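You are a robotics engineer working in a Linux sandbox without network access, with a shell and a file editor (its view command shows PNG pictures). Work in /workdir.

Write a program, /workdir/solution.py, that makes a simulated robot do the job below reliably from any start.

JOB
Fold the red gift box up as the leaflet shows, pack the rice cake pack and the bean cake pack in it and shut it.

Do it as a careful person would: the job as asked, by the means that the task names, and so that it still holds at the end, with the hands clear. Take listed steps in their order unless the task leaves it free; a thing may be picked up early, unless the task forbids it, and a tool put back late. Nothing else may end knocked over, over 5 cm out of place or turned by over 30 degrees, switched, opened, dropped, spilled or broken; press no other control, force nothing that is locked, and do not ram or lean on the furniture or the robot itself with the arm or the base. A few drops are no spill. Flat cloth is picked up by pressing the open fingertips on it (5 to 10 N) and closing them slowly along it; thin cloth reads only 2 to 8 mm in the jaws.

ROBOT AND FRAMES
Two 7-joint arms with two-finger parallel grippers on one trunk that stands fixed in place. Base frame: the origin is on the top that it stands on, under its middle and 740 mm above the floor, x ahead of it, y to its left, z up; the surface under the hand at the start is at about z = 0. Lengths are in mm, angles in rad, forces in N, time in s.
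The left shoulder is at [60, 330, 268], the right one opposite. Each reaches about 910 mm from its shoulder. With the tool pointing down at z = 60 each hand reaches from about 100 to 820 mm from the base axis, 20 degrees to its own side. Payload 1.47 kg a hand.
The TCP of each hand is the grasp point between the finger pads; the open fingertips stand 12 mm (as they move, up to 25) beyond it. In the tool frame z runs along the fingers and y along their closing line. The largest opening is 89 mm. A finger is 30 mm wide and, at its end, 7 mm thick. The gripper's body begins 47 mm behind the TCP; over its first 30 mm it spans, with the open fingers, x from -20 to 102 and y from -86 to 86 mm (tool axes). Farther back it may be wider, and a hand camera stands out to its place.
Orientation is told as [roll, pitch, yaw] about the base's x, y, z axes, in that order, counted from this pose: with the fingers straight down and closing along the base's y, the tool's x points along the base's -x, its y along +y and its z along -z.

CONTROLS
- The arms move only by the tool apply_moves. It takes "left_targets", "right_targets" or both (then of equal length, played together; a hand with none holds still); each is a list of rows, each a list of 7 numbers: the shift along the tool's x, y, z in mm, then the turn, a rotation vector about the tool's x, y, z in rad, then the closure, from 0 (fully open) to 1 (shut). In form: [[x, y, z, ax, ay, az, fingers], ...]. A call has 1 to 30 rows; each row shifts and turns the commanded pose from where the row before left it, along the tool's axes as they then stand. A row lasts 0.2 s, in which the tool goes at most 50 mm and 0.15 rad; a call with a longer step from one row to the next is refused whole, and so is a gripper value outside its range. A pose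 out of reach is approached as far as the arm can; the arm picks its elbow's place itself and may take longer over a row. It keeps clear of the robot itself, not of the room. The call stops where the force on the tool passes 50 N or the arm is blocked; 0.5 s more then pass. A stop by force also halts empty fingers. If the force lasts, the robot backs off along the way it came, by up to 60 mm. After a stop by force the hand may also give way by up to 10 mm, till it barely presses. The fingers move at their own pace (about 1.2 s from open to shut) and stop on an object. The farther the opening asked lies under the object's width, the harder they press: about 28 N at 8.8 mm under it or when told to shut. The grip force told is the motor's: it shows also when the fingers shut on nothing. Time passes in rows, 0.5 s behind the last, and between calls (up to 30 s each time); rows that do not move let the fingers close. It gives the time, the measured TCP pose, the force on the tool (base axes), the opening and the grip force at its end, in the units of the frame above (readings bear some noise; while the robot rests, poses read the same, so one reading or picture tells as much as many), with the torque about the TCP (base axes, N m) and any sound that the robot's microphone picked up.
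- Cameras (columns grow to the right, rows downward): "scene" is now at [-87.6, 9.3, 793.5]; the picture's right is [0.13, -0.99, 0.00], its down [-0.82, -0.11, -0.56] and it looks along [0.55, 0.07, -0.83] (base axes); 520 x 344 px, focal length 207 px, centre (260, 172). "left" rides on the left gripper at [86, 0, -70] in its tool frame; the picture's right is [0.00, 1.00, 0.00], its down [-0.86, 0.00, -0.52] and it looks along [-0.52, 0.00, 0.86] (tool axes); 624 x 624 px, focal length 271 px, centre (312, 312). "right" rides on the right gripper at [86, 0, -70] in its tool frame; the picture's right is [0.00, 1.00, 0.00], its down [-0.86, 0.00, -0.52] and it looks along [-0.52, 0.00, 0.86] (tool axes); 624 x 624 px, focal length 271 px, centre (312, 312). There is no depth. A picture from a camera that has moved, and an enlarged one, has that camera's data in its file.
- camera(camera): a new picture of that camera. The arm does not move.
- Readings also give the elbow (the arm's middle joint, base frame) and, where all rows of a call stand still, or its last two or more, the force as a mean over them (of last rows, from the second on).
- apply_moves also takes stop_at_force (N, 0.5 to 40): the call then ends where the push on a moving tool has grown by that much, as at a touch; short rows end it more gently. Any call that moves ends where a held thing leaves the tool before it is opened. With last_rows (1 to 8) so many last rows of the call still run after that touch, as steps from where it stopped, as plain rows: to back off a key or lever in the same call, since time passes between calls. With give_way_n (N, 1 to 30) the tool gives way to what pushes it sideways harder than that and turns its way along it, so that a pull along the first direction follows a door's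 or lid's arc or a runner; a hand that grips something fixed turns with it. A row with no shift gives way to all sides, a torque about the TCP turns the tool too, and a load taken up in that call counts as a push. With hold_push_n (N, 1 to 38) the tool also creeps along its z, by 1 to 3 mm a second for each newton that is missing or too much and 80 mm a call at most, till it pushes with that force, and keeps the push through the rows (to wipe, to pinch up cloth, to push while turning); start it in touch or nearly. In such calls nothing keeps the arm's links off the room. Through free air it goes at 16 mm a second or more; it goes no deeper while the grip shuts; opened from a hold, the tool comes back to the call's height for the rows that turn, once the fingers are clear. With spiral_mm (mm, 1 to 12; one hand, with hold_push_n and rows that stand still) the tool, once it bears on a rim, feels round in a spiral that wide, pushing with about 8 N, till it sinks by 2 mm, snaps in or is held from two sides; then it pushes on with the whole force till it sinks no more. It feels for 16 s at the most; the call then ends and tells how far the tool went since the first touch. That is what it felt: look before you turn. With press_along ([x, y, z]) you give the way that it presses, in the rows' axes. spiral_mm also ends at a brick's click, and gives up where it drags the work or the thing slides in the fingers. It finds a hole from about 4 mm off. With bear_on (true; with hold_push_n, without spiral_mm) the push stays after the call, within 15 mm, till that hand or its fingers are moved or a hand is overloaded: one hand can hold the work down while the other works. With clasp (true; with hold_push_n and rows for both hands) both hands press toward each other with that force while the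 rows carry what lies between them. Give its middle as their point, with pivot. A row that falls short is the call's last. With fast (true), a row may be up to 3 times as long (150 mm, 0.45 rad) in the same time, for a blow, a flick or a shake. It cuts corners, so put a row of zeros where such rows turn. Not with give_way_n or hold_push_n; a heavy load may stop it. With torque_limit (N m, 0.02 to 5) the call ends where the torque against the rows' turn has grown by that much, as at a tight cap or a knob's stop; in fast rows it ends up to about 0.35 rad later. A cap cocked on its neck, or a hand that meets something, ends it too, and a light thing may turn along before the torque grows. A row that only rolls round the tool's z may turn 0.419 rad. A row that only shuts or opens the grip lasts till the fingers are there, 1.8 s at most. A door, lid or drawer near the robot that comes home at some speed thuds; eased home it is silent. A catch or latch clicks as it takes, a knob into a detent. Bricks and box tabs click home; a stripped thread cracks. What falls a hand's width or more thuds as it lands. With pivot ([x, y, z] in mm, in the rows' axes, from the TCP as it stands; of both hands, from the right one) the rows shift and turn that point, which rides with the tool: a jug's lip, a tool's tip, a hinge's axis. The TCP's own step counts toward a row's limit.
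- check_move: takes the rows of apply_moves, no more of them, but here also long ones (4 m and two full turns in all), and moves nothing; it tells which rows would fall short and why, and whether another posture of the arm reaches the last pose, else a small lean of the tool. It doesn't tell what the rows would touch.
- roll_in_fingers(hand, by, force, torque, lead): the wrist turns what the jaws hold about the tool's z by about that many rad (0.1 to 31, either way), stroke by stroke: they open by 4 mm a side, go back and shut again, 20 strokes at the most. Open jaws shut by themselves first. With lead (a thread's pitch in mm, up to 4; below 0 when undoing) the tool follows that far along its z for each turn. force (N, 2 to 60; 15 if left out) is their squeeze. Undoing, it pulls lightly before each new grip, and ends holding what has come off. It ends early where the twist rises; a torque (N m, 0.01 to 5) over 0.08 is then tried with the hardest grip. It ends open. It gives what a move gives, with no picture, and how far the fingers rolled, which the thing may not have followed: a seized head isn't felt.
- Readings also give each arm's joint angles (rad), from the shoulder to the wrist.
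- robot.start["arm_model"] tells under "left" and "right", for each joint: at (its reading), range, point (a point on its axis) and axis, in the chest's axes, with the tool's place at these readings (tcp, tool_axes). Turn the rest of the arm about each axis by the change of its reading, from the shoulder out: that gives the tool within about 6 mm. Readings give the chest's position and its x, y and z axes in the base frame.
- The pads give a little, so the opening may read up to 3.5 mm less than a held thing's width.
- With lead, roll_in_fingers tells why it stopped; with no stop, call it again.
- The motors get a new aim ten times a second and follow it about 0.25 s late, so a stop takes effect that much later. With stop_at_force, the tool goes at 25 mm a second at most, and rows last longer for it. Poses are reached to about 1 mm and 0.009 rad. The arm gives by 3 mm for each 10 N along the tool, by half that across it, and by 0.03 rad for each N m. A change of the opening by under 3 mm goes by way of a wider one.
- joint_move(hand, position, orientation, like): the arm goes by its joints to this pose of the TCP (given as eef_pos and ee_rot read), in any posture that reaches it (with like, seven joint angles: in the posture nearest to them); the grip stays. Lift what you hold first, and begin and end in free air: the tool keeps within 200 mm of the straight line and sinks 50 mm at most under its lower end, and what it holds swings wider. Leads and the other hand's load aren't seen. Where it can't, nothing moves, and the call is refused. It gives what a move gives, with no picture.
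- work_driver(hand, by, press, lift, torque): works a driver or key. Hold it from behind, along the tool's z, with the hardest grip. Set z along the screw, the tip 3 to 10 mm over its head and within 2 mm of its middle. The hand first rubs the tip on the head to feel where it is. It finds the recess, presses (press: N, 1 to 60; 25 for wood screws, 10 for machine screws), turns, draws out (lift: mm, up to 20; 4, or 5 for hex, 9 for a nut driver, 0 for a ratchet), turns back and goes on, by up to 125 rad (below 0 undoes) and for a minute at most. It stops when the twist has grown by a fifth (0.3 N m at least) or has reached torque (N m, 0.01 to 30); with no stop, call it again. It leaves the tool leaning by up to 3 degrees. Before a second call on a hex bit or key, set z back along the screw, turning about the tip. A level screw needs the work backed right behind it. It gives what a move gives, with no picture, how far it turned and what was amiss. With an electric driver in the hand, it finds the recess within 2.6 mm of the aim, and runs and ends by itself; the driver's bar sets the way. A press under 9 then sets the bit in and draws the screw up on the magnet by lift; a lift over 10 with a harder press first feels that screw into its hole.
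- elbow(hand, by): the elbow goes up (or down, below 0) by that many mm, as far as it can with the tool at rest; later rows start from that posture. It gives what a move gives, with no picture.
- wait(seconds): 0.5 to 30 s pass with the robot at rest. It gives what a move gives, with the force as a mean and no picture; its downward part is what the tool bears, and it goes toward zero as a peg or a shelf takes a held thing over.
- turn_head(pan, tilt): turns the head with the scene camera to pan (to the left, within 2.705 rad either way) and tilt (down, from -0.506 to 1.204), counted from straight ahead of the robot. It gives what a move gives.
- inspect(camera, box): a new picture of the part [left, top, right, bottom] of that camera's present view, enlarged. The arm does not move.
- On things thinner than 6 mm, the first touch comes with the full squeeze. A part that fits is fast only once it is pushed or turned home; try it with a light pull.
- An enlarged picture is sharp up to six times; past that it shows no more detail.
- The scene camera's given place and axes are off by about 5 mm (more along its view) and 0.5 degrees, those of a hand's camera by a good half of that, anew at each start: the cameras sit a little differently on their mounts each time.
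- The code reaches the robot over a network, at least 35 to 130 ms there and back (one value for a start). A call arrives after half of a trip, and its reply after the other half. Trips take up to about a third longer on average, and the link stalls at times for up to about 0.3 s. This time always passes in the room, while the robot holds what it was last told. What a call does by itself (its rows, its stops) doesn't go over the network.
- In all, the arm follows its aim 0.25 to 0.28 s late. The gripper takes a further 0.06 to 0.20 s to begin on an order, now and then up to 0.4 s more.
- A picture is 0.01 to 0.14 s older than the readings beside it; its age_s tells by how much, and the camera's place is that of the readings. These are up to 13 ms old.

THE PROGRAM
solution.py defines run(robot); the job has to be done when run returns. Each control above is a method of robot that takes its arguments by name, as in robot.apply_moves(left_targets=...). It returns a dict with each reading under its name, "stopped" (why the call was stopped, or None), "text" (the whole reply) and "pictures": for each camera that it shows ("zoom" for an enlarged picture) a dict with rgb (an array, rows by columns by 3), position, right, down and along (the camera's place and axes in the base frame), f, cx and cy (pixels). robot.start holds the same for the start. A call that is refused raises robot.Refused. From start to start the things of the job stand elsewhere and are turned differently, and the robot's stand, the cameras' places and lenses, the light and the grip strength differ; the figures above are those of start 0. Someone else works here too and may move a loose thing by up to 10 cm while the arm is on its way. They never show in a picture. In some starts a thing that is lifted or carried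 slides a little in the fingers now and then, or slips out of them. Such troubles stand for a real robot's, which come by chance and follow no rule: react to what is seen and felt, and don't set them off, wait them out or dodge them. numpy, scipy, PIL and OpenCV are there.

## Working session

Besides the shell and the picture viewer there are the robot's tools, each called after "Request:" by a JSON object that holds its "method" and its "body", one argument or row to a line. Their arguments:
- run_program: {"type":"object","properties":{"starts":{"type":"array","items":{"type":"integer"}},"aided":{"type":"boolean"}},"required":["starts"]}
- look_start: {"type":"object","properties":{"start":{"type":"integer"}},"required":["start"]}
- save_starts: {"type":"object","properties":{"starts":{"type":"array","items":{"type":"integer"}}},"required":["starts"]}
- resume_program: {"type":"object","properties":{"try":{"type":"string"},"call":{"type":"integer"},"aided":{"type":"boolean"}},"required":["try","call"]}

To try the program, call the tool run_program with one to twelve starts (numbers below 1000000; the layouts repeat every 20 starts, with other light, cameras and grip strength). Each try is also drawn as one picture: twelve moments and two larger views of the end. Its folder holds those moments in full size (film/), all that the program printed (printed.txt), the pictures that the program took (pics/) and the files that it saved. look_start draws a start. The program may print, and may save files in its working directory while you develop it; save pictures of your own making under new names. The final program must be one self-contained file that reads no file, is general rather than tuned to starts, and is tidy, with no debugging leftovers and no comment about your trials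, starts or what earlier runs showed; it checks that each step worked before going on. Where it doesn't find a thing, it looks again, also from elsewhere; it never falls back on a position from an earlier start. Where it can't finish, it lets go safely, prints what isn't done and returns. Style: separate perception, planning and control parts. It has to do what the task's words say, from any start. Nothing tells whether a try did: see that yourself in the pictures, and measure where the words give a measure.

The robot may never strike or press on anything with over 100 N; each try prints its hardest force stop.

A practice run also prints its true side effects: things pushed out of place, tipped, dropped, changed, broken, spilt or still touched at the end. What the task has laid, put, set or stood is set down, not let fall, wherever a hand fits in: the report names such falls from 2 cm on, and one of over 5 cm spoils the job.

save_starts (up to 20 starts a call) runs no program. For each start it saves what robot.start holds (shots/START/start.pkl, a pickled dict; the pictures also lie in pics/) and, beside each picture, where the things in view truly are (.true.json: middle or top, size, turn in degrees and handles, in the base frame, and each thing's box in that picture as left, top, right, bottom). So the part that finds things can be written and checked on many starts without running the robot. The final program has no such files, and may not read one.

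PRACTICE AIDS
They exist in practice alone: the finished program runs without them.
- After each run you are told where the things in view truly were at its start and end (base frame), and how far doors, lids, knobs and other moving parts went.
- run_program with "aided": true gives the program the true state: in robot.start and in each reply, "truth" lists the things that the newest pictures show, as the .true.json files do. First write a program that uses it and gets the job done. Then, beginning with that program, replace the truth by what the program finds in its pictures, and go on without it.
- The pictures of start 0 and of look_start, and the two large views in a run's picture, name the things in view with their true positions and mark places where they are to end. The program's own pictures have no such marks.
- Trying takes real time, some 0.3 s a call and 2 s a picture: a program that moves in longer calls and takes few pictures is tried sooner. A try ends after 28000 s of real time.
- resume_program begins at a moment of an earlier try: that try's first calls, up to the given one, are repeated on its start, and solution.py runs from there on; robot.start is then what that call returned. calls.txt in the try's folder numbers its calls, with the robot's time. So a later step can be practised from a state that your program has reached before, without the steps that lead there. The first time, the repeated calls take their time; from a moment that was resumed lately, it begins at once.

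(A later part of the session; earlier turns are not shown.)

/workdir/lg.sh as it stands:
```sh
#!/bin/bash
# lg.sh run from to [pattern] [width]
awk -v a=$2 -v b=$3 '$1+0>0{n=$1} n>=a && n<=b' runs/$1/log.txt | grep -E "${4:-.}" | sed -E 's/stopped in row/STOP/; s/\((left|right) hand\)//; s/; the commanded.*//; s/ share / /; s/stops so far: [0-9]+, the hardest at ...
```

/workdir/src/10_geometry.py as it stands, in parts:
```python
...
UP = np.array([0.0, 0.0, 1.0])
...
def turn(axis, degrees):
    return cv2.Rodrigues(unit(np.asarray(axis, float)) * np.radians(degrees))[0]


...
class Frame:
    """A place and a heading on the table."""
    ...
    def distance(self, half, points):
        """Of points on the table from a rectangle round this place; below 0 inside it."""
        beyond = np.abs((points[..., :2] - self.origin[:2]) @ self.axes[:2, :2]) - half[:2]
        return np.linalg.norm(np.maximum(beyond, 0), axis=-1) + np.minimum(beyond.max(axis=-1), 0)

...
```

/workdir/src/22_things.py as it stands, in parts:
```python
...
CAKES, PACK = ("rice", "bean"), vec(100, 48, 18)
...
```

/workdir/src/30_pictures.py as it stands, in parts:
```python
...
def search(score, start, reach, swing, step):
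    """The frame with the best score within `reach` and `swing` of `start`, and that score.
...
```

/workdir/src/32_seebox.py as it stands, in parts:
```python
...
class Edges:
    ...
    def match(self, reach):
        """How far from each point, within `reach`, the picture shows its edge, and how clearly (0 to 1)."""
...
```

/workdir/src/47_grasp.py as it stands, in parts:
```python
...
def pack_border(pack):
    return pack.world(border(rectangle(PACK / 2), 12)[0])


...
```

```bash
cd /workdir && cat src/10_geometry.py src/20_box.py src/47_grasp.py src/36_eyes.py
```

```text
"""Folds the red gift box as its leaflet shows, packs the two cakes and shuts it.

Card springs back by almost half of a fold, so each panel is bent past its place until it
stands there by itself. One hand holds the box down while the other folds.

Lengths are in mm, angles in degrees, forces in N. The box's frame has its origin under the
middle of the floor, u towards the double front wall, v to the left of that, z up.
"""
import contextlib
import itertools
import re

import cv2
import numpy as np
from scipy import ndimage
from scipy.optimize import least_squares
from scipy.spatial.transform import Rotation

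# ======================================================================================
# Geometry
# ======================================================================================

HANDS = ("left", "right")
SIGN = {"left": 1, "right": -1}
OTHER = {"left": "right", "right": "left"}
UP = np.array([0.0, 0.0, 1.0])


class Unfinished(Exception):
    """A step of the job did not work."""


class OutOfReach(Unfinished):
    """An arm could not get to where it was sent."""


def vec(*parts):
    return np.array(parts, float)


def unit(v):
    return v / np.linalg.norm(v, axis=-1, keepdims=True)


def sin(degrees):
    return np.sin(np.radians(degrees))


def cos(degrees):
    return np.cos(np.radians(degrees))


def wrap(degrees, period=360.0):
    return (degrees + period / 2) % period - period / 2


def heading(degrees):
    return vec(cos(degrees), sin(degrees), 0)


def bearing(v):
    return np.degrees(np.arctan2(v[1], v[0]))


def turn(axis, degrees):
    return cv2.Rodrigues(unit(np.asarray(axis, float)) * np.radians(degrees))[0]


def steps(first, last, most):
    """Even steps of at most `most` from just after `first` up to `last`."""
    return np.linspace(first, last, int(np.ceil(abs(last - first) / most)) + 1)[1:]


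def between(keys, parts=4):
    """The first of these tuples, then even steps on through the others."""
    keys = np.array(keys, float)
    return [keys[0]] + [a + share * (b - a) for a, b in zip(keys, keys[1:]) for share in steps(0, 1, 1 / parts)]


def border(corners, spacing):
    """Points round a polygon on the table, about `spacing` apart, and the outward direction at each."""
    corners = np.c_[np.asarray(corners, float), np.zeros(len(corners))]
    sense = np.sign(np.cross(corners, np.roll(corners, -1, axis=0))[:, 2].sum())
    points, outward = [], []
    for a, b in zip(corners, np.roll(corners, -1, axis=0)):
        count = max(1, round(np.linalg.norm(b - a) / spacing))
        points += [a + (i + 0.5) / count * (b - a) for i in range(count)]
        outward += [sense * unit(np.cross(b - a, UP))] * count
    return np.array(points), np.array(outward)


def rectangle(half):
    return half[:2] * np.array([(1, 1), (-1, 1), (-1, -1), (1, -1)])


class Frame:
    """A place and a heading on the table."""

    def __init__(self, x, y, yaw):
        self.origin, self.yaw = vec(x, y, 0), float(yaw)
        self.axes = turn(UP, yaw)

    def world(self, points):
        return self.origin + np.asarray(points, float) @ self.axes.T

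    def local(self, points):
        return (np.asarray(points, float) - self.origin) @ self.axes

    def shifted(self, u, v, yaw=0.0):
        return Frame(*self.world([u, v, 0])[:2], self.yaw + yaw)

    def distance(self, half, points):
        """Of points on the table from a rectangle round this place; below 0 inside it."""
        beyond = np.abs((points[..., :2] - self.origin[:2]) @ self.axes[:2, :2]) - half[:2]
        return np.linalg.norm(np.maximum(beyond, 0), axis=-1) + np.minimum(beyond.max(axis=-1), 0)

    def is_near(self, other, distance, angle):
        return np.linalg.norm(other.origin - self.origin) < distance and abs(wrap(other.yaw - self.yaw)) < angle

    def way_to(self, goal, parts=10):
        ends = (*self.origin[:2], self.yaw), (*goal.origin[:2], self.yaw + wrap(goal.yaw - self.yaw))
        return [Frame(*place) for place in between(ends, parts)[1:]]



# ======================================================================================
# The box
# ======================================================================================

CARD = 3.0
HALF_LENGTH, HALF_WIDTH, WALL = 64.0, 86.3, 61.0
EAR_HINGE = 60.5
U, V = vec(1, 0, 0), vec(0, 1, 0)


class Panel:
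    """A stiff piece of the blank, as it lies flat. `out` points from its crease to its free edge."""

    def __init__(self, parent, hinge, out, outline):
        self.parent, self.hinge, self.out = parent, vec(*hinge, CARD / 2), vec(*out, 0)
        self.outline = np.array(outline, float)
        self.length = float(np.max((self.outline - self.hinge[:2]) @ self.out[:2]))

    def mirrored(self):
        return Panel(self.parent.replace("left", "right"), self.hinge[:2] * (1, -1),
                     self.out[:2] * (1, -1), self.outline[::-1] * (1, -1))

    def outside(self, angle, distance):
        """The point of the outer face at `distance` from the crease, when folded by `angle`."""
        along, normal = cos(angle) * self.out + sin(angle) * UP, sin(angle) * self.out - cos(angle) * UP
        return self.hinge + distance * along + CARD / 2 * normal


def both_halves(half):
    return half + [(u, -v) for u, v in reversed(half)]


# The floor and the back wall share a crease, and each of them is measured against the table.
PANELS = {
    "floor": Panel("", (-64, 0), (1, 0), both_halves([(64, 86.3), (-64, 86.3)])),
    "front wall": Panel("floor", (64, 0), (1, 0), both_halves([(125.4, 87.5), (64, 87.5)])),
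    "wall top": Panel("front wall", (125.4, 0), (1, 0), both_halves([(132.4, 83.3), (125.4, 83.3)])),
    "inner wall": Panel("wall top", (132.4, 0), (1, 0), both_halves(
        [(189.8, 29), (192.8, 32), (192.8, 62.3), (189.8, 65.3), (189.8, 80.2), (132.4, 83.3)])),
    "back wall": Panel("", (-64, 0), (-1, 0), both_halves([(-64, 86.2), (-125, 86.2)])),
    "lid": Panel("back wall", (-125, 0), (-1, 0), both_halves([(-125, 82), (-243.5, 82)])),
    "flap": Panel("lid", (-243.5, -12), (-1, 0), both_halves([(-243.5, 77), (-296, 65)])),
    "left side": Panel("floor", (0, 86.3), (0, 1), [(60.5, 86.3), (60.5, 146.8), (-60.5, 146.8), (-60.5, 86.3)]),
    "left front ear": Panel("left side", (60.5, 117), (1, 0),
                            [(60.5, 89.4), (120, 89.4), (120, 134.8), (100, 144.8), (60.5, 144.8)]),
    "left back ear": Panel("left side", (-60.5, 117), (-1, 0),
                           [(-60.5, 144.8), (-100.5, 144.8), (-120.5, 134.8), (-120.5, 89.4), (-60.5, 89.4)]),
    "left wing": Panel("lid", (-201, 82), (0, 1), [(-130, 82), (-133, 94), (-142.8, 106.2), (-152.8, 114.6),
                                                   (-169.5, 124.8), (-189.5, 134.3), (-216.3, 134.3), (-236.7, 82)]),
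}
PANELS.update({name.replace("left", "right"): panel.mirrored() for name, panel in PANELS.items() if "left" in name})
FLAT = dict.fromkeys(PANELS, 0.0)


def placements(folds):
    """For each panel, the turn and the shift that take it from the flat blank to its folded place."""
    placed = {"": (np.eye(3), np.zeros(3))}
    for name, panel in PANELS.items():
        axes, origin = placed[panel.parent]
        folded = axes @ turn((panel.out[1], -panel.out[0], 0), folds.get(name, 0.0))
        placed[name] = folded, origin + (axes - folded) @ panel.hinge
    return placed


def folded_point(name, folds, point):
    axes, origin = placements(folds)[name]
    return origin + axes @ point

# ======================================================================================
# Planning: grasps
# ======================================================================================

class Grasp:
    """How a hand holds a pack, whose frame points away from the robot."""

    def __init__(self, hand, offset, lean, roll):
        self.hand, self.offset, self.lean, self.roll = hand, offset, lean, roll

    def pose(self, pack, bottom, opening):
        pose = hand_pose(pack, (-self.offset, 0, bottom + 3), 0, PACK[1], (-self.lean, self.roll))
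        return pose.moved(np.abs(pose.axes[2, :2]) @ (13, 32) * UP).opened(opening)

    def place_in(self, box):
        """The pack's place: well behind the flap's way, and so that a leaning hand clears the side."""
        return box.shifted(-9, 0, -90 * SIGN[self.hand]).shifted(0.7 * self.offset, 0)


def facing_away(hand, pack):
    outward = bearing(pack.origin - SHOULDERS[hand])
    return Frame(*pack.origin[:2], outward + wrap(pack.yaw - outward, 180))


def plan_grasp(pack, bottom, room, spare=0.0):
    """The most upright and central grasp within reach, or None."""
    def cost(grasp):
        pose = grasp.pose(facing_away(grasp.hand, pack), bottom, PACK[1])
        if not can_reach(grasp.hand, pose, room, spare):
            return np.inf
        clearance = over_ridge(grasp.hand, pose.place, pose.axes[:, 2], room)
        strain = max(0.0, stretch(grasp.hand, pose) - 615) + 3 * max(0.0, WELL_OVER_RIDGE - clearance)
        return grasp.lean + grasp.offset + 3 * abs(grasp.roll) + strain + 40 * (grasp.hand == "right")
    best = min((Grasp(hand, offset, lean, roll) for hand in HANDS for offset in (0, 10, 20)
                for lean in range(0, 41, 5) for roll in (0, 4, -4, 7, -7)), key=cost)
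    return best if np.isfinite(cost(best)) else None


def pack_border(pack):
    return pack.world(border(rectangle(PACK / 2), 12)[0])


def plan_tow(pack, bottom, room, others):
    """The hand, the pack's frame before and after, and the hand's pose on it, for the least tow into reach; or None."""
    def towing(place):
        return dragging(place.shifted(0, 3), bottom + PACK[2], -90, 60, 43)

    def is_free(place):
        rim = pack_border(place)
        return (can_reach(hand, towing(place), room) and all(other.distance(PACK / 2, rim).min() > 10 for other in others)
                and (bottom == 0 or room.board.distance(BOARD_HALF + (-10, 15), rim).max() < 0))
    hand = min(HANDS, key=lambda hand: np.linalg.norm(pack.origin - SHOULDERS[hand]))
    across = bearing(SHOULDERS[hand] - pack.origin) - 90
    pack = Frame(*pack.origin[:2], across + wrap(pack.yaw - across, 180))
    for move in sorted(itertools.product((0, -15, 15), range(0, 161, 20), range(-75, 76, 15)), key=np.linalg.norm):
        goal = pack.shifted(*move)
        grasp = all(map(is_free, [pack] + pack.way_to(goal, 3))) and plan_grasp(goal, bottom, room, spare=10)
        if grasp and not grasp.roll:
            return hand, pack, goal, towing
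    return None


def packing_order(packs, room):
    """As the task names them, but of packs that must be towed the nearer one first."""
    return sorted(packs, key=lambda name: 0 if plan_grasp(packs[name], BOARD_TOP, room) else np.linalg.norm(packs[name].origin))


def lets_lid_shut(box, pack):
    u, v, _ = box.local(pack_border(pack)).T
    return u.min() > -62 and u.max() < 30 and np.abs(v).max() < 76


def looking_at(hand, place):
    """A pose within reach from which the hand's camera sees this place."""
    way = (place.origin - SHOULDERS[hand])[:2]
    beyond = max(0.0, np.linalg.norm(way) - 600)
    return hand_pose(Frame(*place.origin[:2], bearing(way)), (-beyond, 0, 190), 0, WIDE, (-min(beyond / 5, 45), 0))



# ======================================================================================
# Perception: looking
# ======================================================================================

class Eyes:
    """Takes the pictures, and knows how the cameras sit on their mounts."""

    def __init__(self, robot):
        self.robot, self.scene = robot, None
        self.errors = {camera: np.zeros(6) for camera in CAMERAS}
        self.unsure = {"scene": 1.0, "left": 0.6, "right": 0.6}

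    def take(self, camera):
        return Picture(camera, self.robot.camera(camera=camera)["pictures"][camera], self.errors[camera])

    def close_up(self, points, margin):
        """An enlarged scene picture of these points and `margin` round them."""
        self.scene.correct(self.errors["scene"])
        size = np.array(self.scene.red.shape[::-1])
        pixels = self.scene.pixels((points[:, None] + np.c_[rectangle(vec(margin, margin)), np.zeros(4)]).reshape(-1, 3))
        low = np.clip(pixels.min(axis=0), 0, size - 60)
        high = np.clip(pixels.max(axis=0), low + 50, size)
        zoom = self.robot.inspect(camera="scene", box=[int(bound) for bound in (*low, *high)])["pictures"]["zoom"]
        return Picture("scene", zoom, self.errors["scene"])

    def glances(self):
        """Scene pictures: first as the head stands, then with it turned."""
        for pan in (None, 0.2, -0.3, 0.6):
            if pan is not None:
                self.robot.turn_head(pan=pan, tilt=0.95)
            self.scene = self.take("scene")
            yield self.scene

    def find_blank(self):
        """The flat box, from a view that shows the other things too."""
        for scene in self.glances():
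            box = search_box([scene], Frame(380, 100, 0), FLAT, (260, 340), 72)
            close = [self.close_up(Shape(box, FLAT).points, 20)]
            box = fit_box(close, self.errors, dict.fromkeys(CAMERAS, 0.01), box, FLAT, {})[0]
            if share_seen(close, box, FLAT, 4) > 0.4 and see_room(scene, box):
                return box
        raise Unfinished("the flat box, the leaflet and the board were not all found")

    def find_room(self, blank):
        """The other things, from the view in which the flat box was found at `blank`."""
        self.scene.correct(self.errors["scene"])
        room = see_room(self.scene, blank)
        if not room:
            raise Unfinished("the leaflet and the board were not found")
        return room

    def calibrate(self, pictures, box):
        """Learns the mounts from pictures of the flat box. False if they do not all show it in one place."""
        box, _, errors = fit_box(pictures, self.errors, self.unsure, box, FLAT, {}, (20, 12, 8, 5, 3, 3))
        for picture in pictures:
            picture.correct(errors[picture.camera])
        if min(share_seen([picture], box, FLAT) for picture in pictures) < 0.45:
            return False
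        self.errors = errors
        self.unsure.update({picture.camera: 0.1 for picture in pictures})
        return True

    def find_box(self, box, folds, changed=(), reach=112):
        """The box's place and the angles of the changed panels, or None."""
        pictures = [self.close_up(Shape(box, folds).points, 25 + 0.9 * (reach - 112))] + [self.take(hand) for hand in HANDS]
        loose = {name: 15 if name in changed else 3 if abs(angle) > 5 else 0.5 for name, angle in folds.items()}
        found = search_box(pictures, box, folds, reach, reach / 4)
        places = [box] if box.is_near(found, 7, 3) else [box, found]
        fits = [(fit_box(pictures, self.errors, self.unsure, place, guess, loose)[:2], guess is folds)
                for place in places for guess in (likely_folds(pictures, place, folds, changed) if changed else [folds])]
        box, seen = max(fits, key=lambda fit: merit(pictures, *fit[0]) + 10 * fit[1])[0]
        if share_seen(pictures, box, seen) < 0.33:
            return None
        return box, {**folds, **{name: seen[name] for name in changed}}

    def find_board(self, near):
        board, sure = see_board(self.close_up(near.origin[None], 230), near, 108)
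        return board if sure > 0.45 else None

    def find_pack(self, name, near, reach, bottom, hand=None):
        """A pack within `reach` of `near`, or None. bottom(pack): the height of what it would lie on."""
        picture = self.take(hand) if hand else self.close_up(near.origin[None], reach + 40)
        pack, sure = see_pack(picture, name, near, reach, bottom(near))
        if bottom(pack) != bottom(near):
            pack, sure = see_pack(picture, name, pack, 32, bottom(pack))
        return pack if sure > 0.12 else None
```

```bash
cd /workdir && cat src/30_pictures.py src/32_seebox.py src/34_seeroom.py; awk 'length>120{c[FILENAME]++} END{for(f in c) print f,c[f]}' src/[0-9]*.py
```

```text
# ======================================================================================
# Perception: pictures
# ======================================================================================

CAMERAS = ("scene", *HANDS)
MOUNT_ERROR = vec(4, 4, 8, 0.4, 0.4, 0.4)


class Picture:
    """A picture and its camera. `error` is that of the camera's mount: a shift and a turn in its own axes."""

    def __init__(self, camera, data, error):
        self.camera, self.rgb = camera, cv2.GaussianBlur(np.float32(data["rgb"]), (0, 0), 0.6)
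        self.told = np.array(data["position"]), np.array([data["right"], data["down"], data["along"]]).T
        self.focal, self.centre = data["f"], vec(data["cx"], data["cy"]) - 0.5
        self.red = self.balance(0, 1)
        self.correct(error)

    def balance(self, first, second):
        """How far one colour channel outweighs another, whatever the brightness."""
        return (self.rgb[..., first] - self.rgb[..., second]) / (self.rgb[..., first] + self.rgb[..., second] + 15)

    def correct(self, error):
        place, axes = self.told
        self.eye, self.axes = place + axes @ error[:3], axes @ cv2.Rodrigues(np.radians(error[3:]))[0]

    def pixels(self, points):
        seen = (points - self.eye) @ self.axes
        return self.centre + self.focal * seen[..., :2] / np.maximum(seen[..., 2:], 0.01)

    def sample(self, image, points):
        """The image's values where it shows this table of points; nan outside it."""
        pixels = np.float32(np.clip(self.pixels(points), -9, 9999))
        return cv2.remap(image, pixels, None, cv2.INTER_LINEAR, borderValue=(np.nan,) * 3)

    def across(self, points, along, outward):
        """The directions at right angles to these edges and to the view, on their outer side."""
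        across = unit(np.cross(points - self.eye, along))
        return across * np.where(np.sum(across * outward, axis=1) < 0, -1, 1)[:, None]


def search(score, start, reach, swing, step):
    """The frame with the best score within `reach` and `swing` of `start`, and that score.

    score(place) gives one value for each frame, where place(points) puts points into all of them.
    step: the first grid's spacing, in mm and in degrees.
    """
    def scores(frames):
        c, s = cos(frames[:, 2:]), sin(frames[:, 2:])
        return score(lambda p: np.stack([frames[:, :1] + c * p[:, 0] - s * p[:, 1],
                                         frames[:, 1:2] + s * p[:, 0] + c * p[:, 1], 0 * c + p[:, 2]], axis=-1))

    def grid(counts):
        return np.stack(np.meshgrid(*[np.arange(-n, n + 1) for n in counts]), axis=-1).reshape(-1, 3)
    spacing = vec(step[0], step[0], step[1])
    frames = vec(*start.origin[:2], start.yaw) + grid(np.round(vec(*np.broadcast_to(reach, 2), swing) / spacing)) * spacing @ start.axes.T
    for keep in (40, 20, 10, 5, 1):
        values = np.concatenate([scores(part) for part in np.array_split(frames, len(frames) // 2000 + 1)])
        best = frames[np.argsort(-values)[:keep]]
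        spacing = spacing / 2
        frames = np.unique((best[:, None] + grid((1, 1, 1)) * spacing).reshape(-1, 3), axis=0)
    return Frame(*best[0]), values.max()


def contrast(picture, image, place, inner, outer):
    """By how much the image is higher at the inner points than at the outer ones."""
    return np.nan_to_num(picture.sample(image, place(inner)) - picture.sample(image, place(outer))).mean(axis=1)


def ramp(values, low, high):
    return np.clip((values - low) / (high - low), 0, 1)


# ======================================================================================
# Perception: the box
# ======================================================================================

class Blank:
    """A map of the flat blank's panels, and points along their borders."""

    def __init__(self):
        self.map = np.full((1280, 2080), -1, np.int16)
        for number, panel in enumerate(PANELS.values()):
            cv2.fillPoly(self.map, [self.cells(panel.outline)], number)
        borders = [border(panel.outline, 6) for panel in PANELS.values()]
        self.panel = np.concatenate([np.full(len(points), number) for number, (points, _) in enumerate(borders)])
        self.points, self.outward = (np.concatenate(parts) for parts in zip(*borders))
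        self.points += CARD / 2 * UP
        self.cut = self.panel_at(self.points + self.outward) < 0

    def cells(self, points):
        return np.int32(np.clip(np.round(4 * (points[:, :2] + (310, 160))), 0, (2079, 1279)))

    def panel_at(self, points):
        column, row = self.cells(points).T
        return self.map[row, column]


BLANK = Blank()


class Shape:
    """The box in the room, with its panels at these folds."""

    def __init__(self, box, folds):
        placed = placements(folds)
        self.axes = box.axes @ np.array([placed[name][0] for name in PANELS])
        self.origins = box.world([placed[name][1] for name in PANELS])
        self.points = self.origins[BLANK.panel] + np.einsum("nij,nj->ni", self.axes[BLANK.panel], BLANK.points)

    def first_hit(self, eye, points):
        """At which share of the way from the eye to each border point another panel is met."""
        nearest = np.full(len(points), np.inf)
        for number, (axes, origin) in enumerate(zip(self.axes, self.origins)):
            start, ways = (eye - origin) @ axes, (points - eye) @ axes
            for face in (0, CARD):
                share = (face - start[2]) / (ways[:, 2] + 1e-9)
                met = (BLANK.panel_at(start + share[:, None] * ways) == number) & (BLANK.panel != number) & (share > 0)
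                nearest[met] = np.minimum(nearest, share)[met]
        return nearest


class Edges:
    """The borders of a shape that a picture should show: as the end of the red, or as a pale cut within it."""

    def __init__(self, picture, shape):
        points, axes = shape.points, shape.axes[BLANK.panel]
        outward, normal = np.einsum("nij,nj->ni", axes, BLANK.outward), axes[:, :, 2]
        across = picture.across(points, np.cross(outward, normal), outward)
        view = picture.eye - points
        face_end = CARD / 2 * np.sum(normal * across, axis=1) * np.sign(np.sum(normal * view, axis=1))
        within = np.isfinite(shape.first_hit(picture.eye, points + 4.5 * across))
        pixels = picture.pixels(points)
        shown = ((shape.first_hit(picture.eye, points + 2.2 * np.where(BLANK.cut[:, None], 0, across)) > 1)
                 & (~within | BLANK.cut & (face_end < -0.8)) & np.all((pixels > 0) & (pixels < picture.red.shape[::-1]), axis=1))
        self.picture, self.shown = picture, np.flatnonzero(shown)
        self.points, self.across, self.within = points[shown], across[shown], within[shown]
        self.offset = np.where(within, 0, np.where(BLANK.cut, face_end, CARD / 2))[shown]
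        # Points that fall together in the picture share one vote.
        apart = 2 * (1 - unit(view[shown]) @ unit(view[shown]).T) * np.sum(view[shown] ** 2, axis=1)
        self.weight = 1.5 / np.exp(-apart / 5.0 ** 2).sum(axis=0)

    def match(self, reach):
        """How far from each point, within `reach`, the picture shows its edge, and how clearly (0 to 1)."""
        shifts = np.arange(-reach - 4, reach + 4.1, 0.5)
        red = self.picture.sample(self.picture.red, self.points[:, None] + (self.offset[:, None] + shifts)[..., None] * self.across[:, None])
        step = (red[:, 4:-12] - red[:, 12:-4]) * ramp(red[:, 2:-14], 0.15, 0.3) / 0.3
        line = (np.minimum(red[:, :-16], red[:, 16:]) - red[:, 8:-8]) / 0.12
        clear = np.nan_to_num(np.where(self.within[:, None], line, step))
        shifts = shifts[8:-8]
        peak = np.argmax(np.tanh(clear) * (1 - 0.5 * (shifts / reach) ** 2), axis=1)
        near = np.maximum(clear, 0) * (np.abs(shifts - shifts[peak][:, None]) < 2.6)
        top = np.maximum(near - 0.7 * near.max(axis=1, keepdims=True), 0) + 1e-9
        return top @ shifts / top.sum(axis=1), ramp(near.max(axis=1), 0.3, 0.8)


def agreement(pictures, box, folds, reach=2.0):
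    """How many border points the pictures show where they should be, and how many they should show."""
    shape, found, due = Shape(box, folds), 0.0, 1e-9
    for edges in (Edges(picture, shape) for picture in pictures):
        if len(edges.points):
            shift, clear = edges.match(reach + 1)
            found, due = found + edges.weight @ (clear * np.exp(-(shift / reach) ** 2)), due + edges.weight.sum()
    return found, due


def fit_edges(pictures, apply, doubt, reaches):
    """Fits corrections to the pictures' edges. apply(corrections) gives the shape; doubt: their likely size."""
    values = np.zeros(len(doubt))
    for reach in reaches:
        shape, matches = apply(values * doubt), []
        for edges in (Edges(picture, shape) for picture in pictures):
            if len(edges.points):
                shift, clear = edges.match(reach)
                seen = edges.picture.pixels(edges.points + shift[:, None] * edges.across)
                per_mm = edges.picture.pixels(edges.points + (shift[:, None] + 1) * edges.across) - seen
                scale = unit(per_mm) / np.hypot(0.7, 0.7 * np.linalg.norm(per_mm, axis=1))[:, None]
                matches.append((edges, seen, scale, clear * edges.weight))
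        if not matches:
            break

        def misses(trial):
            points = apply(trial * doubt).points
            return np.concatenate([np.sum((edges.picture.pixels(points[edges.shown]) - seen) * scale, axis=1)
                                   for edges, seen, scale, _ in matches])
        miss, trust = misses(values), np.concatenate([match[3] for match in matches])
        slopes = np.array([misses(values + 0.001 * change) - miss for change in np.eye(len(doubt))]).T / 0.001
        change = np.zeros(len(doubt))
        for width in np.geomspace(reach / 2, reach / 6, 8):
            weighted = slopes.T * trust / (1 + ((miss + slopes @ change) / width) ** 2)
            change = -np.linalg.solve(weighted @ slopes + np.eye(len(doubt)), weighted @ miss + values)
        values = values + change
    return values * doubt


def fit_box(pictures, errors, unsure, box, folds, loose, reaches=(12, 8, 5, 3, 3)):
    """The box's place, its folds and the errors of the cameras' mounts that suit the pictures.

    unsure: the share of the usual error that is still unknown of each mount. loose: by how much each fold may be off.
    """
    def state(values):
        return (box.shifted(*values[:3]), {**folds, **{name: folds[name] + by for name, by in zip(loose, values[21:])}},
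                {camera: errors[camera] + by for camera, by in zip(CAMERAS, values[3:21].reshape(3, 6))})

    def apply(values):
        *shape, mounts = state(values)
        for picture in pictures:
            picture.correct(mounts[picture.camera])
        return Shape(*shape)
    doubt = np.concatenate([(10, 10, 5), *[unsure[camera] * MOUNT_ERROR for camera in CAMERAS], list(loose.values())])
    values = fit_edges(pictures, apply, doubt, reaches)
    apply(0 * values)
    return state(values)


def search_box(pictures, box, folds, reach, swing, start=None):
    """Where a red shape like the box's stands out best, within `reach` and `swing` of it or of `start`."""
    shape, templates = Shape(box, folds), []
    for edges in (Edges(picture, shape) for picture in pictures):
        points, across = edges.points[~edges.within][::3], edges.across[~edges.within][::3]
        depth = np.resize((5, 10, 16), len(points))[:, None]
        if len(points):
            templates.append((edges.picture, ramp(edges.picture.red, 0.1, 0.4),
                              box.local(points - depth * across), box.local(points + depth * across)))
    return search(lambda place: sum(contrast(picture, red, place, inner, outer) for picture, red, inner, outer in templates),
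                  start or box, reach, swing, (16, 6))[0] if templates else box


def likely_folds(pictures, box, folds, names):
    """The folds as expected, and those other angles of the named panels that the pictures bear out best."""
    angles = {1: np.linspace(0, 168, 22), 2: np.linspace(0, 90, 10), 3: np.linspace(0, 90, 5)}[len(names)]
    guesses = [{**folds, **dict(zip(names, choice))} for choice in itertools.product(angles, repeat=len(names))]
    return [folds] + sorted(guesses, key=lambda guess: -merit(pictures, box, guess, 6))[:2]


def share_seen(pictures, box, folds, reach=2.0):
    return np.divide(*agreement(pictures, box, folds, reach))


def merit(pictures, box, folds, reach=2.0):
    found, due = agreement(pictures, box, folds, reach)
    return found - 0.3 * due


# ======================================================================================
# Perception: the other things
# ======================================================================================

def rings(half, z, depths, spacing=12):
    """Pairs of points inside and outside a level rectangle's border."""
    points, outward = border(rectangle(half), spacing)
    depth = np.resize(depths, len(points))[:, None]
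    return points - depth * outward + z * UP, points + depth * outward + z * UP


def beside_box(picture, image, box):
    """The image's value on the bare table round the flat blank."""
    return np.nanmedian(picture.sample(image, box.world(rings(vec(200, 150), 0, (15, 25))[1])[None]))


def see_leaflet(picture, box):
    """The leaflet, by its pale face with red drawings, and how sure that is."""
    def on_face(points):
        return LEAFLET_TOP + points[:, :1] * U + (points[:, 1:2] + slope / 2) * unit(down)

    def score(place):
        return contrast(picture, pale, place, inner, outer) + np.minimum(np.nan_to_num(picture.sample(red, place(drawings))).mean(axis=1), 0.2)
    down = LEAFLET_HALF[1] * V - LEAFLET_TOP
    slope = np.linalg.norm(down)
    inner, outer = map(on_face, rings(vec(LEAFLET_HALF[0], slope / 2), 0, (7, 14, 28), 20))
    drawings = on_face(np.concatenate(rings(vec(120, 70), 0, (10, 40), 40)))
    light = np.log(picture.rgb[..., 1] + 10)
    pale, red = ramp(light - beside_box(picture, light, box), -0.1, 0.6), ramp(picture.red, 0.08, 0.2)
    return search(score, box.shifted(-40, -320), 200, 48, (20, 6))


def see_table_edge(picture, box, leaflet):
    """The table's left edge, beyond which the floor is warmer in colour."""
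    warm = picture.balance(0, 2)
    beyond = ramp(warm - beside_box(picture, warm, box), 0.03, 0.09)
    along, depth = np.linspace(-350, 500, 120), np.resize((6, 12, 24, 40), 120)
    outer, inner = np.c_[along, depth, 0 * along], np.c_[along, -depth, 0 * along]
    start = Frame(*box.origin[:2], leaflet.yaw).shifted(0, 280)
    return search(lambda place: contrast(picture, beyond, place, outer, inner), start, (0, 170), 30, (10, 2))


def see_board(picture, near, reach):
    """The wooden board, and how sure that is."""
    wood = ramp(np.minimum(picture.balance(1, 2), picture.balance(0, 2)), 0.05, 0.2)
    inner, outer = rings(BOARD_HALF, BOARD_TOP, (8, 16, 28))
    return search(lambda place: contrast(picture, wood, place, inner, outer), near, reach, 90, (18, 12))


def see_room(picture, box):
    """The things round the flat box, or None."""
    leaflet, leaflet_sure = see_leaflet(picture, box)
    edge, edge_sure = see_table_edge(picture, box, leaflet)
    board, board_sure = see_board(picture, Frame(*box.origin[:2], edge.yaw).shifted(400, -60), (250, 300))
    return Room(leaflet, board, edge) if min(leaflet_sure, edge_sure, board_sure) > 0.25 else None


def see_pack(picture, name, near, reach, bottom):
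    """A pack that lies at height `bottom`, by its colour round a pale label, and how sure that is."""
    def mean(image, points):
        return np.nan_to_num(picture.sample(image, points)).mean(axis=1)

    def likeness(place):
        coloured = np.minimum(2 * mean(colour, place(rim)), 1) - mean(colour, place(around))
        return coloured * (0.3 + np.clip(contrast(picture, light, place, label, around), 0, 0.7))

    def fit(place):
        steps_in_colour = picture.sample(picture.rgb, place(outline - 2 * across)) - picture.sample(picture.rgb, place(outline + 2 * across))
        return likeness(place) * 0.3 + np.nan_to_num(np.tanh(np.linalg.norm(steps_in_colour, axis=-1) / 70)).mean(axis=1)
    half, top = PACK[:2] / 2, bottom + PACK[2]
    colour = ramp(picture.balance(1, 0), 0.12, 0.25) if name == "bean" else ramp(np.minimum(picture.balance(1, 2), picture.balance(0, 2)), 0.36, 0.5)
    light = np.log(picture.rgb[..., 2] + 60)
    label, around = rings(half, top, 16, 8)[0] * (0.8, 1, 1), rings(half + 4, (bottom + top) / 2, 16, 8)[1]
    label = np.resize(label, around.shape)
    rim = np.concatenate([rings(half, top, 3, 8)[0], rings(half, top - 9, 0, 8)[0]])
    pack, sure = search(likeness, near, reach, 90, (8, 12))
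    corners = np.concatenate([np.c_[rectangle(half), np.full(4, z)] for z in (bottom, top)])
    hull = corners[cv2.convexHull(np.float32(picture.pixels(pack.world(corners))), returnPoints=False)[:, 0]]
    sides = [(a + share * (b - a), b - a) for a, b in zip(hull, np.roll(hull, 1, axis=0)) for share in steps(0, 1, 5 / np.linalg.norm(b - a))]
    outline, along = map(np.array, zip(*sides))
    across = picture.across(pack.world(outline), along @ pack.axes.T, (outline - corners.mean(axis=0)) @ pack.axes.T) @ pack.axes
    return search(fit, pack, 8, 9, (2, 3))[0], sure


src/36_eyes.py 3
src/60_control.py 1
src/30_pictures.py 1
src/32_seebox.py 3
src/50_folds.py 1
src/47_grasp.py 2
src/40_arm.py 1
src/70_job.py 9
src/55_place.py 1
src/34_seeroom.py 6
```

```bash
cd /workdir && export OMP_NUM_THREADS=1 OPENBLAS_NUM_THREADS=1 && python3 - <<'E'
from off import *
import re,glob
errs=[]
for f in sorted(glob.glob('runs/0[56]*/log.txt')):
    pos={}; L=open(f).read().split('\n'); prev=''
    for i,l in enumerate(L):
        for n,v in re.findall(r'(rice|bean)=([-\d,y]+),t',l):
            p=[float(x.strip('y')) for x in v.split(',')]
            if n in pos and abs(p[2]-17)<2 and abs(pos[n][2]-17)<2 and np.hypot(p[0]-pos[n][0],p[1]-pos[n][1])>12 and 'drag' not in l:
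                o=pos.get('rice' if n=='bean' else 'bean')
                gap=Frame(o[0],o[1],o[3]).distance(PACK/2,pack_border(Frame(p[0],p[1],p[3]))).min()
                print(f[5:16],n,pos[n],p,'moved %.0f gap %.0f'%(np.hypot(p[0]-pos[n][0],p[1]-pos[n][1]),gap),l[:45])
            pos[n]=p
        m=re.match(r'PACK (\w+) (left|right) err (\S+)',l)
        if m and 'close_in' in ' '.join(L[i-2:i]):
            e=[float(x) for x in m[3].split(',')]; y=pos[m[1]][3]; errs.append((*(np.array(e[:2])@turn(UP,y)[:2,:2]),e[2]))
        if 'left the tool' in l and re.search('rice=|bean=',l): print(f[5:16],l[:150])
errs=np.abs(errs); print(len(errs),np.percentile(errs,[50,90,100],axis=0))
E
```

```text
050_start23 502 595 shut R 467,136,128 w69 F1,-1,1 o3 e-3 c141u feR=90 beR=89 lid=62 fl=74 box=452,168,2,y-3,t0 rice=442,168,12,y-92,t0 bean=442,168,30,y-92,t0 st
050_start27 511 593 shut R 456,162,121 w50 F0,2,1 o0 e-3 c137u wR=94 lid=65 fl=97 box=431,193,2,y5,t0 rice=421,191,12,y-85,t0 bean=422,191,30,y-85,t0 stopped in r
050_start30 514 632 shut R 454,157,127 w55 F0,2,1 o0 e-1 c156u lid=63 beR=89 fl=82 wR=93 box=432,189,2,y3,t0 rice=423,186,12,y-88,t0 bean=423,186,30,y-87,t0 stopp
050_start30 516 635 shut R 458,156,122 w49 F1,1,1 o0 e-3 c148u lid=67 fl=83 box=428,189,2,y3,t0 rice=420,185,12,y-88,t0 bean=420,185,30,y-87,t0 stopped in row 5 (
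051_start30 32 634 shut R 458,157,116 w52 F1,0,0 o0 e0 c139u wt=87 beR=89 feR=90 lid=68 wL=94 wR=93 fl=85 box=427,189,2,y2,t0 rice=418,186,12,y-88,t0 bean=419,186
055_start24 529 635 stroke R 487,134,118 w51 F1,2,3 o19 e0 c135u sL=89 wL=94 lid=64 beR=89 wR=92 fl=104 rice=461,167,12,y84,t0 stopped in row 18 (right hand): the
055_start25 bean [710.0, 199.0, 17.0, -27.0] [706.0, 169.0, 17.0, -27.0] moved 30 gap 222 492 600 close_in L 708,199,79 w72 F-1,0,0 o0 
061_start41 552 673 stroke R 440,159,122 w49 F1,0,3 o19 e-5 c133u beR=89 lid=63 fl=104 rice=412,188,12,y-85,t0 stopped in row 17 (right hand): the held thing left
061_start54 rice [738.0, -263.0, 17.0, -141.0] [756.0, -297.0, 17.0, -141.0] moved 38 gap 14 506 600 close_in R 728,-265,82 w72 F0,-1,0 o1
062_start62 rice [736.0, 85.0, 17.0, -31.0] [749.0, 113.0, 17.0, -32.0] moved 31 gap 21 452 546 close_in L 732,84,82 w72 F0,0,0 o0 e0
062_start62 505 612 rise L 779,165,109 w40 F0,0,0 o0 e1 bean=784,162,17,y-23,t0 stopped in row 7 (left hand): the held thing left the tool; the commanded pose is 
062_start63 bean [680.0, 183.0, 17.0, 42.0] [716.0, 135.0, 17.0, 41.0] moved 60 gap 204 480 583 close_in L 678,184,81 w72 F0,0,1 o0 e
83 [[ 1.4   0.78  0.  ]
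 [ 6.64  1.51  1.  ]
 [15.15 26.58 88.  ]]
```

```bash
cd /workdir && K=1 ./lg.sh 061_start54 505 540 "carry_in|close_in|PACK|rise|TROUBLE" 170; for r in runs/06[12]*; do grep -A1 -E "close_in" $r/log.txt | grep PACK | sed 's/PACK //; s/ sure.*//; s/ err//' | tr '\n' '|'; echo ${r: -2}; done; grep -c "hardest" runs/062_start62/printed.txt; cat runs/062_start62/printed.txt | head -c 600; ls runs/062_start62
```

```text
506 600 close_in R 728,-265,82 w72 F0,-1,0 o1 e19 c76u rice=756,-297,17,y-141,t0
PACK rice right err 0,1,1 sure 0.70
TROUBLE the rice cake pack has left its place
508 604 rise R 728,-265,215 w72 F-1,1,0 o0 e19 c89u 
512 605 rise R 728,-266,217 w72 F1,-1,-1 o-1 e19 c89u 
PACK rice left NOT SEEN sure 0.00
522 619 rise L 388,0,221 w58 F0,0,1 o0 e30 
PACK rice None err -3,-1,1 sure 0.90
533 633 close_in R 747,-303,83 w72 F0,0,0 o0 e18 c76u 
PACK rice right err -0,1,-1 sure 0.77
535 635 carry_in R 753,-302,46 w74 F1,-1,8 o0 e18 c69u bean=802,-341,17,y-141,t0
536 637 carry_in R 751,-300,43 w48 F-1,1,6 o0 e18 c69u rice=757,-295,17,y-141,t0 bean=799,-333,17,y-134,t0
537 639 rise R 750,-300,115 w48 F0,0,0 o0 e19 c79u rice=756,-295,89,y-141,t1
rice left -3,4,-0|bean left -2,4,0|41
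rice left 0,1,-1|bean left -0,1,-1|46
rice left 3,6,-1|rice left 4,6,-1|rice left -0,1,0|bean left 3,5,1|bean left 1,1,-1|48
rice left -2,1,-0|bean left -9,6,-0|52
rice left -0,1,-0|bean left -0,0,-0|53
rice right 0,1,1|rice right -0,1,-1|bean right -0,2,-0|54
rice left -5,-0,1|bean left -6,-0,1|56
59
rice right -0,1,-1|bean right 0,1,-0|54
rice left 0,-0,-0|bean left 1,-1,0|59
rice left -4,5,0|bean left 1,1,-1|60
rice left -1,2,0|rice left -2,2,0|bean left 1,0,0|bean left 1,1,-0|62
rice left 0,0,0|bean left -6,30,88|bean left 0,-0,0|63
rice left -6,0,0|bean left 0,-0,0|64
rice left -4,4,0|bean left -4,4,1|65
rice left 0,5,-1|bean left 1,1,-0|67
rice left -5,1,0|bean left 1,1,-0|69
rice left -2,1,0|bean left -10,1,-0|70
rice left -4,4,-1|bean left 1,-1,-1|77
rice left -4,2,1|bean left 0,-1,-0|78
0
DONE 588 453:the rice cake pack has left its place 505:ng left the tool; the commanded pose is now the measured one
calls.txt
film
film.png
log.txt
pics
pics.pkl
printed.txt
solution.py
states.txt
```

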